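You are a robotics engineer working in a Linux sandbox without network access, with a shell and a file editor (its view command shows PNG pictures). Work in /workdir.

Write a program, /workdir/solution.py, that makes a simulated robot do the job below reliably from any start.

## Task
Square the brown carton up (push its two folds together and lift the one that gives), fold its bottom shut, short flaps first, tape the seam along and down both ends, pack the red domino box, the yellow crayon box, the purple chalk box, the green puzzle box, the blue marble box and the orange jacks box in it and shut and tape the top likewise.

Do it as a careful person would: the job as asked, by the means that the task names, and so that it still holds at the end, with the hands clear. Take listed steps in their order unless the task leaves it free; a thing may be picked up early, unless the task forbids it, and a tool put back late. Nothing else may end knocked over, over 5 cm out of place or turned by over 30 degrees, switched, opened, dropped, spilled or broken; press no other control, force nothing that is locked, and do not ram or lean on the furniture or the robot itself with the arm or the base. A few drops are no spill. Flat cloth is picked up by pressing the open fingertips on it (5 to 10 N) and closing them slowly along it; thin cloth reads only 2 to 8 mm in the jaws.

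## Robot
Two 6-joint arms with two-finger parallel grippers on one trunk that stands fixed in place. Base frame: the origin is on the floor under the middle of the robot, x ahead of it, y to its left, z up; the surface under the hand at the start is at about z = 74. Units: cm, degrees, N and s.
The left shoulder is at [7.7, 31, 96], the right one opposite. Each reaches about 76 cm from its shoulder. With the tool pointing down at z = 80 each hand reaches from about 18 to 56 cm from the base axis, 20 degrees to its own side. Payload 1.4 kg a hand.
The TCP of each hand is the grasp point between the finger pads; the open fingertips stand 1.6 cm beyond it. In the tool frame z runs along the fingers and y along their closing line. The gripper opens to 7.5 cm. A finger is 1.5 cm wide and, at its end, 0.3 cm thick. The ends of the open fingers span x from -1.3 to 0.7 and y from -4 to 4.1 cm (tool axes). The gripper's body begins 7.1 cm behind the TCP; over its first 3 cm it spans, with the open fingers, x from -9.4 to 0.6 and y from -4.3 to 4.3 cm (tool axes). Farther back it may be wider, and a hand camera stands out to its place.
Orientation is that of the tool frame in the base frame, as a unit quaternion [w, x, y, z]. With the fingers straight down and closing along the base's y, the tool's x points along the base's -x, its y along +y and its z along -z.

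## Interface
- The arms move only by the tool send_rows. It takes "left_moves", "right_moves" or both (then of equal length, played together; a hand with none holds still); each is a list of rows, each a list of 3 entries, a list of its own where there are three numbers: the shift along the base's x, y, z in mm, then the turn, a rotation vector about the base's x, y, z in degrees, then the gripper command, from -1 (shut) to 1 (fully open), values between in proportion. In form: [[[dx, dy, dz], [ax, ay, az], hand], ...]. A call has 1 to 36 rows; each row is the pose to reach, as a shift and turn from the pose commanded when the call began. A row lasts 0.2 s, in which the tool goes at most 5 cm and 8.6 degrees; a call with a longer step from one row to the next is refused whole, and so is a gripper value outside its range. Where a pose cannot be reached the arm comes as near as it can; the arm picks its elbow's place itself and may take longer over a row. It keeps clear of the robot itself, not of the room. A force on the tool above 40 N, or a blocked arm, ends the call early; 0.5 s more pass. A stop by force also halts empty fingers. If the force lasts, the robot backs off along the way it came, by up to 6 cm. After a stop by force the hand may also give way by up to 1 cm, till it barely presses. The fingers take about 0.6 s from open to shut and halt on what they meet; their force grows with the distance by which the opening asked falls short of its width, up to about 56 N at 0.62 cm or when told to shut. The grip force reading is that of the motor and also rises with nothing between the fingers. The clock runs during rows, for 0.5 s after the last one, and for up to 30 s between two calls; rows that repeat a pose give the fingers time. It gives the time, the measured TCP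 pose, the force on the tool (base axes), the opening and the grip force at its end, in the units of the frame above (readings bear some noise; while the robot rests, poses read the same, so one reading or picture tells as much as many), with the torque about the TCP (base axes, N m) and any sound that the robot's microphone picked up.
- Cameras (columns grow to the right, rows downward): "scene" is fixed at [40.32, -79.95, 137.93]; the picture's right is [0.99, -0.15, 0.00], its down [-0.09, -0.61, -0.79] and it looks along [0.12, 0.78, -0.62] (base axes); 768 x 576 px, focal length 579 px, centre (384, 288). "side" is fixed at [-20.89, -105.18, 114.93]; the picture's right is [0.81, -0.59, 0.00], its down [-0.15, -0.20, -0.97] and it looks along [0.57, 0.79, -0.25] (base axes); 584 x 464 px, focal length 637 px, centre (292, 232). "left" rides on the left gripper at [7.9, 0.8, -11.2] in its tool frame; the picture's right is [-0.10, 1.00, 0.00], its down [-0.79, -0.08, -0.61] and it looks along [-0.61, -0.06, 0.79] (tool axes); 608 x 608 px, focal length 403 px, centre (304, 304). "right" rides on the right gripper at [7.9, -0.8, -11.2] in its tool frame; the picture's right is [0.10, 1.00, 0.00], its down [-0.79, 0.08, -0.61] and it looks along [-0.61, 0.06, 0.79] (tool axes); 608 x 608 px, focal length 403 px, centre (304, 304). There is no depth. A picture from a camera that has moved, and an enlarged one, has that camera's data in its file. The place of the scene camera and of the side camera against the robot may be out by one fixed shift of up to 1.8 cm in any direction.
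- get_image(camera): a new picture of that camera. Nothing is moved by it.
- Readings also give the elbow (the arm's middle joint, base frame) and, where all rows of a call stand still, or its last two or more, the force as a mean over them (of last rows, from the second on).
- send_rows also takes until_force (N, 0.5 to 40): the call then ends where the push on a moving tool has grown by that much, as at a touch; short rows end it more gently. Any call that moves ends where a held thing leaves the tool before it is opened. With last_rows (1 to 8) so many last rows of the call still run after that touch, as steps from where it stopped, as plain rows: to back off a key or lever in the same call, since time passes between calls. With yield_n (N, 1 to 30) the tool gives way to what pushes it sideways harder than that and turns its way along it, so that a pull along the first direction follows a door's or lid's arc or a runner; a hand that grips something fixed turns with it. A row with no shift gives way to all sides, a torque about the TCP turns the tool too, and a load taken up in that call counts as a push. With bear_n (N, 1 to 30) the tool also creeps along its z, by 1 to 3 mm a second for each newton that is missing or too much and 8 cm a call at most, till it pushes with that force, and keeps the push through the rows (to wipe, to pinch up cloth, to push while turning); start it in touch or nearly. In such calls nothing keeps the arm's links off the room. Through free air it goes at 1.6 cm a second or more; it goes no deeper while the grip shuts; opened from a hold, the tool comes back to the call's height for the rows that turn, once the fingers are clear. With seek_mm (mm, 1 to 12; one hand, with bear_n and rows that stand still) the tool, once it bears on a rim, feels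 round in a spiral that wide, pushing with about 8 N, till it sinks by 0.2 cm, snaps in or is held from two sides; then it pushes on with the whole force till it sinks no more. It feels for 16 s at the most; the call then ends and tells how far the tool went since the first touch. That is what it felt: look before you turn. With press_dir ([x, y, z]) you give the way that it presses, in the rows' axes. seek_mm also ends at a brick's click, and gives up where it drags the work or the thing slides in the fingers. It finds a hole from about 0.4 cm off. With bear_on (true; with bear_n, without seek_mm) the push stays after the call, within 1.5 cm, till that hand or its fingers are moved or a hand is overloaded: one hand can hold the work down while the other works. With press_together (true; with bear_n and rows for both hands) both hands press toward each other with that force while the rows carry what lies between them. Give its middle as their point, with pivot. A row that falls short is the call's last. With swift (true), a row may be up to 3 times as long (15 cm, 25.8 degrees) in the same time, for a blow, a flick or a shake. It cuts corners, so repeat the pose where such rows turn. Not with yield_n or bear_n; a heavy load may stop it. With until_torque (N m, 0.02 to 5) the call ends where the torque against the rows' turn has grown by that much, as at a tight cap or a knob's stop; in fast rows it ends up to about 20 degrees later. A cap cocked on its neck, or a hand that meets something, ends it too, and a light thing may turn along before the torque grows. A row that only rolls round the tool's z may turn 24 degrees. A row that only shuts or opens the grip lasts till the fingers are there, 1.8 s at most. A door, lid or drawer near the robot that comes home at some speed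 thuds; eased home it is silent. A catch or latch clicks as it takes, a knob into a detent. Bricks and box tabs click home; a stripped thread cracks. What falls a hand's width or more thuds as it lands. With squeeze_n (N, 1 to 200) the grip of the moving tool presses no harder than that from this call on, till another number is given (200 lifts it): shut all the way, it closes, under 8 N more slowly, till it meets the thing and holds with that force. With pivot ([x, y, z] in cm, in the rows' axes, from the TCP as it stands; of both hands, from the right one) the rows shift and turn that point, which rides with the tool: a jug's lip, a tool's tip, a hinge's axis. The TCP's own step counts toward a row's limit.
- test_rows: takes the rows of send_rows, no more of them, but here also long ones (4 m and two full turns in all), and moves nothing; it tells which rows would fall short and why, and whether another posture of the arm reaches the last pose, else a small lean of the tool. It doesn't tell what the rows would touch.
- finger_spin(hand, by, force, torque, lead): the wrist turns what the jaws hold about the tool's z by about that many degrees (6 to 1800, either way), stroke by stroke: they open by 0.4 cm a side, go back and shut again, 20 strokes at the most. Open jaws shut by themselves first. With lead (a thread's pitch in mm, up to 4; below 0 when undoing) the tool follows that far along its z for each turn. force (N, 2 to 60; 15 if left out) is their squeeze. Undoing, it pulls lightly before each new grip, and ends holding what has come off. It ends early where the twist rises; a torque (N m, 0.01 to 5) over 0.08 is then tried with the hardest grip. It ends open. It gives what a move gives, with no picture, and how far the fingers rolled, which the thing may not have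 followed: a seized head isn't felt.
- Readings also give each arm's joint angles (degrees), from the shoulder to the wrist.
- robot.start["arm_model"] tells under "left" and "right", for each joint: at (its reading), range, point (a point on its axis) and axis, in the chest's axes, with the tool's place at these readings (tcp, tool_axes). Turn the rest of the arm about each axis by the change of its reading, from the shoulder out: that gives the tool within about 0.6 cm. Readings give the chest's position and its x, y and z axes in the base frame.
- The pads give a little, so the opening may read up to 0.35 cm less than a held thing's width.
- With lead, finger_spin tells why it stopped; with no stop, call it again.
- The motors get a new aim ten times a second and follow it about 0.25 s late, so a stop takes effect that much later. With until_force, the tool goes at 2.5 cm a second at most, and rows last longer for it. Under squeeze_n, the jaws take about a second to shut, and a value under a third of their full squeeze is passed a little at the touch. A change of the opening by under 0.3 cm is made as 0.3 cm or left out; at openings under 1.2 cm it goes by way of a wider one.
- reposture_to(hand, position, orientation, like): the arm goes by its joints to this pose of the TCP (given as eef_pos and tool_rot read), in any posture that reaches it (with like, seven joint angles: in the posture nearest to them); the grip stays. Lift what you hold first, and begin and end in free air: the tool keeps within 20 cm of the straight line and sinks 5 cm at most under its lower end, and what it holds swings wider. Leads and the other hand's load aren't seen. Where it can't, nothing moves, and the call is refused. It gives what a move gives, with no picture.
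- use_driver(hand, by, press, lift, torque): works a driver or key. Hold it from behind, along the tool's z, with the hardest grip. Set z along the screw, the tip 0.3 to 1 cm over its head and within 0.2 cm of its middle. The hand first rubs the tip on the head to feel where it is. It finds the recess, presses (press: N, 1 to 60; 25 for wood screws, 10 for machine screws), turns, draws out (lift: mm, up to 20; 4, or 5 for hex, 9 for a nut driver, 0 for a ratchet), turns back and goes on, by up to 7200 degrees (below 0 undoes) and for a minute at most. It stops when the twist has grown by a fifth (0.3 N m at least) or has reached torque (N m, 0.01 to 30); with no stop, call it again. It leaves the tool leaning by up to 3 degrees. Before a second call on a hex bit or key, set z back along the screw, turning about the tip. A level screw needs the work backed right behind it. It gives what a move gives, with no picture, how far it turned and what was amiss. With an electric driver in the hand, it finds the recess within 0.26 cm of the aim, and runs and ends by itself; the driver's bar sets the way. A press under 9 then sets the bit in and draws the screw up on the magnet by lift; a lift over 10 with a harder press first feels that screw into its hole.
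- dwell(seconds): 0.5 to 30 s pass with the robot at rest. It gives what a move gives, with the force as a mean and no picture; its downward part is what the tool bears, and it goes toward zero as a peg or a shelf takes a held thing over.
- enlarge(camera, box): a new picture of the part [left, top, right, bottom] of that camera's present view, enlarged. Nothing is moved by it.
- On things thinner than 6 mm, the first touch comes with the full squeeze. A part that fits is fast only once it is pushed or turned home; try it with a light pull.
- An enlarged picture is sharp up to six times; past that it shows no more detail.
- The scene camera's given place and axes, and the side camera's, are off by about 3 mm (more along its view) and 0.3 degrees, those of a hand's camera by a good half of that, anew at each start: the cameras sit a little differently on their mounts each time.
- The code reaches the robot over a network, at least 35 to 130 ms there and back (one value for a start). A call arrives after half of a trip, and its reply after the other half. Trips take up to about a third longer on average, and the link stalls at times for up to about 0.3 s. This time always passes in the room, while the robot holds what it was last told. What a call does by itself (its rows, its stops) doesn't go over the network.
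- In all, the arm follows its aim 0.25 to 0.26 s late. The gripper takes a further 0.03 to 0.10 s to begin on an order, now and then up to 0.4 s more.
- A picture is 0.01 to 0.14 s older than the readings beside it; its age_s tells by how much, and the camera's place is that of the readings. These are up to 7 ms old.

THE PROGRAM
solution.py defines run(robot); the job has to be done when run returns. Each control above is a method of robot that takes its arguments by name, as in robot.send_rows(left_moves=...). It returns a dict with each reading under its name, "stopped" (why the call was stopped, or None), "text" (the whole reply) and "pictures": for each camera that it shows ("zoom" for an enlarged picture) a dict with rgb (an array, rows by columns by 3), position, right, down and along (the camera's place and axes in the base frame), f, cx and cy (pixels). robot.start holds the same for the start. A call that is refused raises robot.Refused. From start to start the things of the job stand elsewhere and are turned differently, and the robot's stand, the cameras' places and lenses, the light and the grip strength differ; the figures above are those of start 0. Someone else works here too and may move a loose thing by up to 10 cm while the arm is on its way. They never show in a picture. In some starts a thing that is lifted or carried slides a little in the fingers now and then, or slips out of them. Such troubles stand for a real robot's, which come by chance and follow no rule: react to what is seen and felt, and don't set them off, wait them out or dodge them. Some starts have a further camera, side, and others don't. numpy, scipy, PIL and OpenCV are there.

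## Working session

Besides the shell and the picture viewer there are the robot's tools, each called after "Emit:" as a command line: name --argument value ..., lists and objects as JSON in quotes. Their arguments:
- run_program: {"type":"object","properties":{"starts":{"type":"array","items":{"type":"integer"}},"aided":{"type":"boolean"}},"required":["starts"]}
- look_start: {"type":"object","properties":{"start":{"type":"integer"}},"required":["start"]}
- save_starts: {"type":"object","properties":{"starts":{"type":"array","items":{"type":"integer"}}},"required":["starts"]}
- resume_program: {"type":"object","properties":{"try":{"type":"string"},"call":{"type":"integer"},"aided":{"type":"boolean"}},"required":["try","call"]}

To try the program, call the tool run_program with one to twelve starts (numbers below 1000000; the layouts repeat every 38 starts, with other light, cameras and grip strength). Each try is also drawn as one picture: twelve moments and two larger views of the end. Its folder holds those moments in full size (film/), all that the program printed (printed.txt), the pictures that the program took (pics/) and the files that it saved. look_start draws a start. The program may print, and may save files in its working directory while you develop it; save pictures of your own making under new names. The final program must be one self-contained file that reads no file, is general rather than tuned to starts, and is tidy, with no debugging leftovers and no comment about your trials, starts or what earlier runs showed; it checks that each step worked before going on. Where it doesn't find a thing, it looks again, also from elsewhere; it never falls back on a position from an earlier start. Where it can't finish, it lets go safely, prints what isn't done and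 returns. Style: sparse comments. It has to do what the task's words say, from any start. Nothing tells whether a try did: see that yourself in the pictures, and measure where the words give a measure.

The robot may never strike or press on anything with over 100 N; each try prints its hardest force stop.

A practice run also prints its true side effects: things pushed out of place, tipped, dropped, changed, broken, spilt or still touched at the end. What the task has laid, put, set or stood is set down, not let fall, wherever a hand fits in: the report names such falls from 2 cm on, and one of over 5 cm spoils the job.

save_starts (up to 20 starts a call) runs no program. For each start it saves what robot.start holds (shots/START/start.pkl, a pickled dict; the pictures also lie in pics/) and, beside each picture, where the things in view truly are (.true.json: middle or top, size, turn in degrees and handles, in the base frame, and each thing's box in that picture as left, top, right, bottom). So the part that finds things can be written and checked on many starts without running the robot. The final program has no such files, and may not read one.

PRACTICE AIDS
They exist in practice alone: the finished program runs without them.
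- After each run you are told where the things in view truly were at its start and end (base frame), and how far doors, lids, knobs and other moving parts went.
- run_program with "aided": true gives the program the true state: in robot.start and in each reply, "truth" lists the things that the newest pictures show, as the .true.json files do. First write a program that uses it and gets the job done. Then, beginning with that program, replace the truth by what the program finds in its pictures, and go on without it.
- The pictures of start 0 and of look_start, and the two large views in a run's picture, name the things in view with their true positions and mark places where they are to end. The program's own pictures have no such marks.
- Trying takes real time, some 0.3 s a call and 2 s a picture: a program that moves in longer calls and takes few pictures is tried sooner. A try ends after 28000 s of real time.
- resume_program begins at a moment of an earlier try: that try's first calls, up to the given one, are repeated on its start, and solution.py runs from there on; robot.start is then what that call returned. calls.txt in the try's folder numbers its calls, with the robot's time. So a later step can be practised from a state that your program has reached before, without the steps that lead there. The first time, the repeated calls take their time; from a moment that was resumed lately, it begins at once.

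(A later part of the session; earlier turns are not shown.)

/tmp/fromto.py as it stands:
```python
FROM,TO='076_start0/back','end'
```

```bash
cd /workdir && wc -l src2/*.py && cat dev/dry.py && cat go.sh && cat exp/f3.py && cat exp/dev2.py
```

```text
   205 src2/a_kin.py
   288 src2/b_see.py
    51 src2/c_things.py
   358 src2/d_bot.py
    76 src2/e_cal.py
   144 src2/f_look.py
   369 src2/g_hand.py
   170 src2/h_gun.py
   566 src2/i_job.py
  2227 total
"""Dry run with a toy renderer. usage: dry.py start[,start...] [-v] [-f (skip calibration)]"""
import sys, os, pickle, runpy, numpy as np, glob, json, cv2, colorsys, time
from scipy.spatial.transform import Rotation as Ro
os.environ['OMP_NUM_THREADS']='1'; cv2.setNumThreads(1)
def one(s):
    os.makedirs(f'/tmp/dry/{s}',exist_ok=True); os.chdir(f'/tmp/dry/{s}'); open('log.txt','w').close()
    G={'__name__':'solution'}; exec(compile(open('/workdir/solution.py').read(),'/workdir/solution.py','exec'),G); g=type('g',(),G); G['DRY']=True
    pose,placed,apply,inv=G['pose'],G['placed'],G['apply'],G['inv']; log=G['log']
    W=pickle.load(open('/workdir/dev/worlds.pkl','rb'))[s]
    world={k:({'carton':G['FLAT'],'gun':G['GUN'],'sign':G['SIGN']}.get(k) or G['toy'](k,G['TOYS'][k]),T) for k,T in W.items() if k!='table'}
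    table=G['Shape']([G['block']((0,70),(-62,62),(-2,0),'table')],50),W['table']
    def rgb(c):
        if c in ('black','white'): return np.full(3,.1 if c=='black' else .8)
        h,_,lo,hi=G['COLOURS'][c]; return np.array(colorsys.hsv_to_rgb(h%360/360,(lo+min(hi,.95))/2,.65))
    def render(p,T,f,c):
        H,Wd=p['rgb'].shape[:2]; im=np.full((H,Wd,3),(110,100,92),'u1'); faces=[]; j=G['_J'][0]
        things={**(j.things if hasattr(j,'gun_home') else world),**SHOWN,**{n:(sh,j.bot.goal(h)@inv(j.bot.arm[h].grip)) for h,(n,sh) in j.held.items()}}
        for name,(sh,U) in [('table',table),*things.items()]:
            for part in sh.parts:
                P=apply(inv(T)@U,part.corners); n=len(P)//2
                for k,idx in enumerate([[i,(i+1)%n,n+(i+1)%n,n+i] for i in range(n)]+[list(range(n)),list(range(n,2*n))]):
                    nw=U[:3,:3]@part.normals[k]; Q=P[idx]
                    if (T[:3,:3].T@nw)@Q[0]<0:
                        C=[]
                        for a,b in zip(Q,np.roll(Q,-1,0)):
                            if a[2]>1: C.append(a)
                            if (a[2]>1)!=(b[2]>1): C.append(a+(b-a)*(1-a[2])/(b[2]-a[2]))
                        if len(C)>2: C=np.array(C); faces.append((1e5 if name=='table' else np.linalg.norm(Q.mean(0))-3*apply(U,part.corners[idx])[:,2].mean()*(sh is G['FLAT'] or name=='gun'),c+f*C[:,:2]/C[:,2:]-.5,rgb(part.colour)*(.8+.2*nw[2]+.13*nw[0]+.06*nw[1])))
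        for _,uv,col in sorted(faces,key=lambda t:-t[0]): cv2.fillConvexPoly(im,(uv*16).round().astype('i4'),(col*255).tolist(),cv2.LINE_AA,4)
        return dict(rgb=im,position=T[:3,3],right=T[:3,0],down=T[:3,1],along=T[:3,2],f=f,cx=c[0],cy=c[1])
    SHOWN={}
    class Mock:
        class Refused(Exception): pass
        def __init__(self): self.start=pickle.load(open(f'/workdir/shots/{s}/start.pkl','rb')); self.pics=self.start['pictures']; self.rows=self.calls=self.shots=0; self.M={}
        def rep(self):
            b=G['_J'][0].bot; r=dict(b.last,stopped=None,text='heard: rip'); r.pop('pictures',None); self.calls+=1
            for h in G['HANDS']:
                a=b.arm[h]; T=a.nominal.fk(a.ik(a.goal)[0]); x,y,z,w=Ro.from_matrix(T[:3,:3]).as_quat(); r[h+'_eef_pos']=list(T[:3,3]); r[h+'_tool_rot']=[w,x,y,z]; r[h+'_gripper_width']=max(a.opening,getattr(G['_J'][0],'_w',{}).get(h,0))
            return r
        def send_rows(self,**k):
            for key in ('left_moves','right_moves'):
                if key in k:
                    R=k[key]; assert 1<=len(R)<=36; P=np.array([[0,0,0]]+[r[0] for r in R]); assert np.linalg.norm(np.diff(P,axis=0),axis=1).max()<=50
            self.rows+=len(R); return self.rep()
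        def dwell(self,**k): return self.rep()
        def get_image(self,camera):
            p=self.pics[camera]; T=G['camera_pose'](p); self.shots+=1
            if camera in G['HANDS']:
                b=G['_J'][0].bot; old,b.last=b.last,self.start; M=inv(b.reported(camera))@T; b.last=old; T=b.reported(camera)@M
            return {'pictures':{camera:render(p,T,p['f'],np.array([p['cx'],p['cy']]))}}
        def enlarge(self,camera,box):
            p=self.pics[camera]; H,Wd=p['rgb'].shape[:2]; assert 0<=box[0]<box[2]<=Wd and 0<=box[1]<box[3]<=H,box; k=Wd/(box[2]-box[0]); self.shots+=1
            return {'pictures':{'zoom':render(p,G['camera_pose'](p),p['f']*k,(np.array([p['cx'],p['cy']])-box[:2])*k)}}
    see=G['Lookout'].see_carton
    def seeing(self,shapes=None,guess=None,*a,**k):
        SHOWN['carton']=((shapes or [self.things['carton'][0]])[0],self.where('carton') if guess is None else guess); r=see(self,shapes,guess,*a,**k); self.things['carton']=SHOWN.pop('carton'); return r
    G['Lookout'].see_carton=seeing
    def sleeve(self,*a): return self.things['carton'][0].wall
    G['Job'].see_sleeve=sleeve
    take=G['Handler'].take
    def taking(self,hand,name,plan,squeeze,width,weight):
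        self._w={hand:width}; take(self,hand,name,plan,squeeze,width,weight); log('  took',hand,name,G['show'](self.bot.goal(hand)@inv(self.bot.arm[hand].grip)))
    G['Handler'].take=taking
    rel=G['Handler'].release
    def releasing(self,hand,T,*a): rel(self,hand,T,*a); self._w={}; log('  put',G['show'](T))
    G['Handler'].release=releasing
    inc=G['Job'].stow
    G['Job'].stow=lambda self,n:(inc(self,n),setattr(self,'_w',{}))
    hard=G['expect']
    def soft(c,msg):
        if not c and any(w in msg for w in ('reach','room','way','place','get a')): hard(c,msg)
    G['expect']=soft
    if '-f' in sys.argv:
        def cal(self):
            self.things.update(carton=world['carton'],sign=world['sign']); self.bot.stand_back(G['BENCH']); self.table_views=[self.glance('left',np.array([40.,5,74]),45)]
        G['Lookout'].calibrate=cal
        class S:
            def __init__(self,views,shape,T,*a,**k): self.shape,self.T,self.sure,self.merit,self.share,self.count,self.score,self.doubt=shape,T,True,1,1,99,1,0; self.fair=True
        loc=G['locate']; G['locate']=lambda views,shape,T,*a,**k: S(views,shape,T) if hasattr(G['_J'][0],'gun_home') else loc(views,shape,T,*a,**k)
    cmd=G['Arm'].command; LEAD={}
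    def command(self,T,push):
        U=cmd(self,T,push)
        if np.any(push): k=G['origin'](('play','move','press','settle','command')); LEAD[k]=max(LEAD.get(k,0),G['gap'](T,U)[0])
        return U
    G['Arm'].command=command
    play=G['Bot'].play; EASE={}; eased=G['Linkage'].eased; last=[0]
    def easing(self,T,*a,**k):
        U=eased(self,T,*a,**k)
        if sys._getframe(2).f_code.co_name=='move' or sys._getframe(1).f_code.co_name=='move': last[0]=max(last[0],G['gap'](T,U)[1])
        return U
    G['Linkage'].eased=easing
    def playing(self,poses,push=None,**o):
        k=G['origin'](('play','move','press','settle','travel','playing')).split('>')[-1]
        if last[0]>4: EASE[k]=max(EASE.get(k,0),round(last[0]))
        last[0]=0; play(self,poses,push,**o)
        for h in poses:
            a=self.arm[h]; r=self.room(h,a.ik(a.goal)[0],but=('table','carton',*getattr(G['_J'][0],'_but',()))+(() if k.split(':')[0] not in ('take','put','release','draw_near','set_in') else tuple(self.obstacles)))
            if r<0: log('  !! ROOM',k,h,round(r,1))
    G['Bot'].play=playing
    m=Mock(); t0=time.time(); G['run'](m); L=open('log.txt').readlines(); seen=set(); out=''
    for l in L:
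        if ('-v' in sys.argv or '!!' in l or 'ABORT' in l) and l[:34] not in seen: out+=l[:250]; seen.add(l[:34])
    return f'{s}: {time.time()-t0:.0f}s calls {m.calls} rows {m.rows} pics {m.shots} '+(str({k:round(v,1) for k,v in LEAD.items() if v>9}) if '-l' in sys.argv else '')+(str({k:v for k,v in EASE.items() if v>12}) if '-e' in sys.argv else '')+'\n'+out
if __name__=='__main__':
    from multiprocessing import Pool
    S=range(38) if sys.argv[1]=='all' else [int(a) for a in sys.argv[1].split(',')]
    for o in Pool(2,maxtasksperchild=1).imap(one,S):
        if sys.argv[1]!='all' or o.count('\n')>1 or '{\'' in o: print(o,end='',flush=True)
#!/bin/bash
# usage: go.sh FROM|- TO [file]
cd /workdir; f=$([ "$1" = - ] && echo None || echo "'$1'"); echo "FROM,TO=$f,'$2'" > /tmp/fromto.py; ./mk.sh ${3:-exp/f3.py} /tmp/fromto.py
[ "$1" != - ] && grep "CHECKPOINT ${1#*/} " runs/${1%/*}/log.txt
NAMES=['cal','survey','room','square','stand','half','turned','taped','upright',*TOYS,'half2','turned2','taped2','end']
def main(robot):
    j=begin(robot,FROM); steps=dict(zip(NAMES,j.steps())); name=FROM and FROM.split('/')[1]
    if FROM: j.held={h:(*t,None,5.5)[:4] for h,t in j.held.items()}; sh=j.things['carton'][0]; j.things['carton']=(UPRIGHT if sh.roll==90 and name in ('upright','back',*TOYS) else sh),j.where('carton'); sh.__dict__.setdefault('flaps',(0,0,0))
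    for name in NAMES[NAMES.index({'back':'orange'}.get(name,name))+1 if FROM else 0:NAMES.index(TO)+1]:
        j.persist(steps[name][1])
        if name in ('survey','room','end'): report(j)
        if name in TOYS: toys(j,name)
        checkpoint(j,name)
    if TO=='end': j.leave(); log('DONE')

# ---- development helpers
import json, pickle, time, os, traceback
np.set_printoptions(precision=2, suppress=True, linewidth=200)
_LOG = open('log.txt', 'a'); _TR = open('trace.txt', 'a'); _JL = open('joints.pk', 'ab'); DRY = False; _J = [None]; _N = [0]; _T = {}; _T0 = time.time()
def log(*a):
    print(*a, file=_LOG, flush=True)
def origin(skip=()):
    skip=(*skip,'creep')
    fs = [f for f in traceback.extract_stack() if f.filename.endswith('solution.py') and not f.name.startswith(('_', '<', 'origin')) and f.name not in skip]
    return '>'.join(f'{f.name}:{f.lineno}' for f in fs[-2:])
class Counter:
    def __init__(self, robot, n=0):
        self._r, self.n, self.start, self.Refused = robot, n, robot.start, robot.Refused
    def __getattr__(self, name):
        f = getattr(self._r, name)
        def g(**k):
            self.n += 1; r = f(**k)
            if not DRY and name in ('send_rows', 'dwell') and _J[0]:
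                b = _J[0].bot; old, b.last = b.last, r
                pickle.dump((self.n, name, k, {h: (a.nominal.ik(a.sent)[0], b.joints(h), a.way.copy(), a.trim.copy(), a.push.copy(), a.weight) for h, a in b.arm.items()}), _JL); _JL.flush(); b.last = old
            if r.get('truth') and r.get('pictures'): _T.update({t['name']: dict(t, n=self.n) for t in r['truth']})
            return r
        return g
class _P(pickle.Pickler):
    def persistent_id(self, o):
        if isinstance(o, type) and globals().get(o.__name__) is o and o.__module__ == Bot.__module__: return o.__name__
        if isinstance(o, Counter): return 'robot'
class _U(pickle.Unpickler):
    def persistent_load(self, k): return self.robot if k == 'robot' else globals()[k]
def checkpoint(j, name):
    if DRY: log('#', name); return
    with open(name + '.ck', 'wb') as f: _P(f).dump((j.bot.robot.n, _N[0], j))
    log(f'CHECKPOINT {name} call {j.bot.robot.n} t {j.bot.last["clock"]} real {time.time()-_T0:.0f}')
def begin(robot, ck=None):
    rob = Counter(robot)
    if ck is None: _J[0] = Job(rob)
    else:
        u = _U(open('/workdir/runs/' + ck + '.ck', 'rb')); u.robot = rob; rob.n, _N[0], _J[0] = u.load()
        for a in _J[0].bot.arm.values(): a.__dict__.setdefault('lag', np.array([-STICTION, STICTION]))
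    return _J[0]
def fresh(): return {k: t for k, t in _T.items() if t['n'] >= _J[0].bot.robot.n - 3}
def flaps(T): return {''.join(w[0] for w in k.split()[2:]): t['now'] for k, t in T.items() if k.startswith('brown carton') and 'now' in t}
def cshort(T=None):
    T = fresh() if T is None else T; f = flaps(T); c = T.get('brown carton'); w = f.get('lw', f.get('rw', 180 - f['bw'] if 'bw' in f else None))
    return (f"{c['centre']} yaw {c['yaw']} tilt {c['tilt']}" if c else '-') + f' wall {w} ' + ' '.join(f'{k}={v:.0f}' for k, v in sorted(f.items()) if k.endswith('f') and abs(v) > 2)
def keep(v, tag):
    _N[0] += 1; name = f's{_N[0]:03d}_{tag}_{v.camera}'; cv2.imwrite(name + '.png', v.raw[..., ::-1]); j = _J[0]
    with open(name + '.pk', 'wb') as f: _P(f).dump(dict(T=v.T, f=v.f, c=v.centre, free=np.packbits(v.free > .5), gains=j.bot.gains.get(v.camera), things={k: t for k, t in j.things.items()}, truth=fresh(), camera=v.camera))
_view = Bot.view
def _viewed(self, camera, around=None, radius=0.0, picture=None):
    picture = picture or self.picture(camera, around, radius); v = _view(self, camera, picture=picture); v.raw = picture['rgb']
    if not DRY: keep(v, origin(('view', 'glance', 'sweep', 'snap')).split('>')[-1].split(':')[0])
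    return v
Bot.view = _viewed
def snap(tag='', cam='side', around=None, r=24):
    j = _J[0]; b = j.bot
    if DRY: return
    if cam == 'side' and not hasattr(b, 'side'):
        try: b.side = b.robot.get_image(camera='side')['pictures']['side']
        except Exception: b.side = None
    if cam == 'side' and b.side is None: cam = 'scene'
    around = j.where('carton')[:3, 3] + 11 * Z if around is None else np.asarray(around, float)
    if cam == 'side':
        old, b.scene = b.scene, b.side; whole = View(b.side, camera_pose(b.side)); b.scene = old
        H, W = whole.free.shape; s = whole.f * r / np.linalg.norm(around - whole.T[:3, 3]); uv = whole.project(around)
        p = b.robot.enlarge(camera='side', box=[int(c) for c in (max(0, uv[0] - s * 4 / 3), max(0, uv[1] - s), min(W, uv[0] + s * 4 / 3), min(H, uv[1] + s))])['pictures']['zoom']
    else: p = b.picture(cam, around, r)
    _N[0] += 1; cv2.imwrite(f's{_N[0]:03d}_{tag}_snap.png', p['rgb'][..., ::-1]); log('  TRUE', tag, cshort())
def brief(tag, hands=HANDS):
    b = _J[0].bot; log(f"  {tag} " + ' | '.join(f"{h[0]} {b.tip(h).round(1)} e{b.miss(h).round(1)} w{b.width(h)}" for h in hands))
def show(T): return f'({T[0,3]:.1f},{T[1,3]:.1f},{yaw_of(T):.0f})'
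_send = Bot.send
def _sent(self, rows, opening=None, **o):
    why = _send(self, rows, opening, **o)
    if not DRY:
        print(self.robot.n, origin(('play', 'move', 'press')), *[f"{h[0]} {self.tip(h).round(1)} e{self.miss(h).round(1)} r{gap(self.read(h), self.goal(h))[1]:.0f} w{self.width(h)}" + (f" p{self.arm[h].push.round(0)}" if np.any(self.arm[h].push) else '') for h in HANDS if h in rows or np.any(self.arm[h].push)], *[l for l in self.last['text'].splitlines() if l.startswith('heard')], file=_TR, flush=True)
    if why: log('  !! STOP', origin(('play', 'move', 'press', 'settle', 'travel')), why[:130])
    return why
Bot.send = _sent
_play = Bot.play
def _played(self, poses, push=None, **o):
    for h, path in poses.items():
        ms = [self.arm[h].ik(T) for T in path]; i = int(np.argmin([m[1] for m in ms]))
        if ms[i][1] < -1: log('  !! REACH', origin(('play', 'move', 'press', 'settle')), h, path[i][:3, 3], ms[i][0].round(0), round(ms[i][1], 1))
    return _play(self, poses, push, **o)
Bot.play = _played
_see = Lookout.see_carton
def _seen(self, shapes=None, guess=None, *a, **k):
    g = self.where('carton') if guess is None else guess; views = _see(self, shapes, guess, *a, **k); sh, T = self.things['carton']
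    if not DRY:
        s = Sighting(views, sh, T, (.2,)); log(f'  see {origin(("see_carton",))} {show(g)}->{show(T)} r{sh.roll} w{sh.wall} n{s.count} sh{s.share:.2f} sc{s.score:.2f} v{len(views)} |', cshort())
    return views
Lookout.see_carton = _seen
_adjust = adjust
def adjust(bot, fits, T):
    U, m = _adjust(bot, fits, T); log('  cal', ''.join(v.camera[0] for v, _ in fits), m.round(0).astype(int), show(U), bot.arm['left'].offset.round(1), bot.arm['right'].offset.round(1)); return U, m
def true_of(name):
    return next((t for k, t in _T.items() if k.startswith(name if name != 'gun' else 'red tape gun') and (name == 'gun' or k.endswith('box'))), None)
def report(j):
    out = []
    for k, (s, T) in j.things.items():
        t = true_of(k) if k in TOYS or k == 'gun' else None
        if t and k == 'gun': T = T @ pose((-4.0, -.8, 0))
        out.append(f'{k}{show(T)}' + (f'e{(T[:2,3]-t["centre"][:2]).round(1)}{wrap(yaw_of(T)-t["yaw"],180):.0f}' if t else ''))
    log('  ', ' '.join(out))
_Failure_init = Failure.__init__
def _failing(self, *a):
    _Failure_init(self, *a); log('  !! FAIL', origin(('expect', 'play', 'move', 'press', 'settle')), str(a[0])[:100] if a else '')
Failure.__init__ = _failing
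_run = run
def run(robot):
    try: main(robot)
    except Exception as e:
        log('ABORT', repr(e)[:200], [(f.name, f.lineno) for f in traceback.extract_tb(e.__traceback__)][1:])
        if not DRY and 'carton' in _J[0].things: snap('abort', r=30)
def watch(fn, every=1, split=0, r=24):
    """after each move made by the function fn: log the truth and keep a picture"""
    old = Bot.move; k = [0]
    def move(self, *a, **o):
        hands = [h for h in HANDS if h in o]; line = sys._getframe(1).f_lineno
        if sys._getframe(1).f_code.co_name != fn: return old(self, *a, **o)
        parts = [o]
        if split and all(isinstance(o[h], list) for h in hands): parts = [{**o, **{h: o[h][i] for h in hands}} for i in range(len(o[hands[0]]))]
        elif split and not any(isinstance(o[h], list) for h in hands) and any(np.any(self.arm[h].push) for h in hands):
            n = max(1, int(max(gap(self.goal(h), o[h])[0] for h in hands) / split)); parts = [{**o, **{h: blend(self.goal(h), o[h], (i + 1) / n) for h in hands}} for i in range(n)]
        for p in parts:
            old(self, *a, **p)
            if not DRY and any(np.any(self.arm[h].push) for h in HANDS):
                k[0] += 1
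                if k[0] % every == 0: snap(f'{fn}{line}', r=r); brief('    ')
    Bot.move = move
import sys
def watch2(fn, r=26, parts=3):
    """after each move made by fn (lists of waypoints in a few parts): log the truth and keep a picture"""
    old = Bot.move
    def move(self, *a, **o):
        if sys._getframe(1).f_code.co_name != fn or DRY: return old(self, *a, **o)
        hands = [h for h in HANDS if h in o]; n = max(len(o[h]) if isinstance(o[h], list) else 1 for h in hands)
        for ix in np.array_split(np.arange(n), min(parts, n)):
            old(self, *a, **{**o, **{h: [o[h][i] for i in ix] for h in hands if isinstance(o[h], list)}})
            snap(f'{fn}{sys._getframe(1).f_lineno}', r=r); brief('    ', hands)
    Bot.move = move

_tape_seen = Gunner.tape_seen
def _tseen(self, B, view):
    r = [6, 22] if DRY else _tape_seen(self, B, view); log('  tape', np.round(r, 1), 'rips', self.bot.heard.count('rip'), 'snap' in self.bot.heard); return r
Gunner.tape_seen = _tseen
_held = Gunner.see_gun_held
def _hseen(self):
    if DRY: return
    a = self.bot.arm['right']; g = a.grip; _held(self); G = self.bot.read('right') @ inv(a.grip); t = true_of('gun')
    log('  held', difference(g, a.grip).round(1), 'mid', apply(G, (-4, -.8, 2.9)).round(1), 'tilt %.0f' % np.degrees(np.arccos(G[2, 2])), t and (t['centre'], t['tilt']))
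Gunner.see_gun_held = _hseen
def toys(j, n):
    t = true_of(n)
    if t: log('  TOY', n, apply(inv(j.where('carton')), t['centre']).round(1), round(wrap(t['yaw'] - yaw_of(j.where('carton')), 180)), t['tilt'])
```

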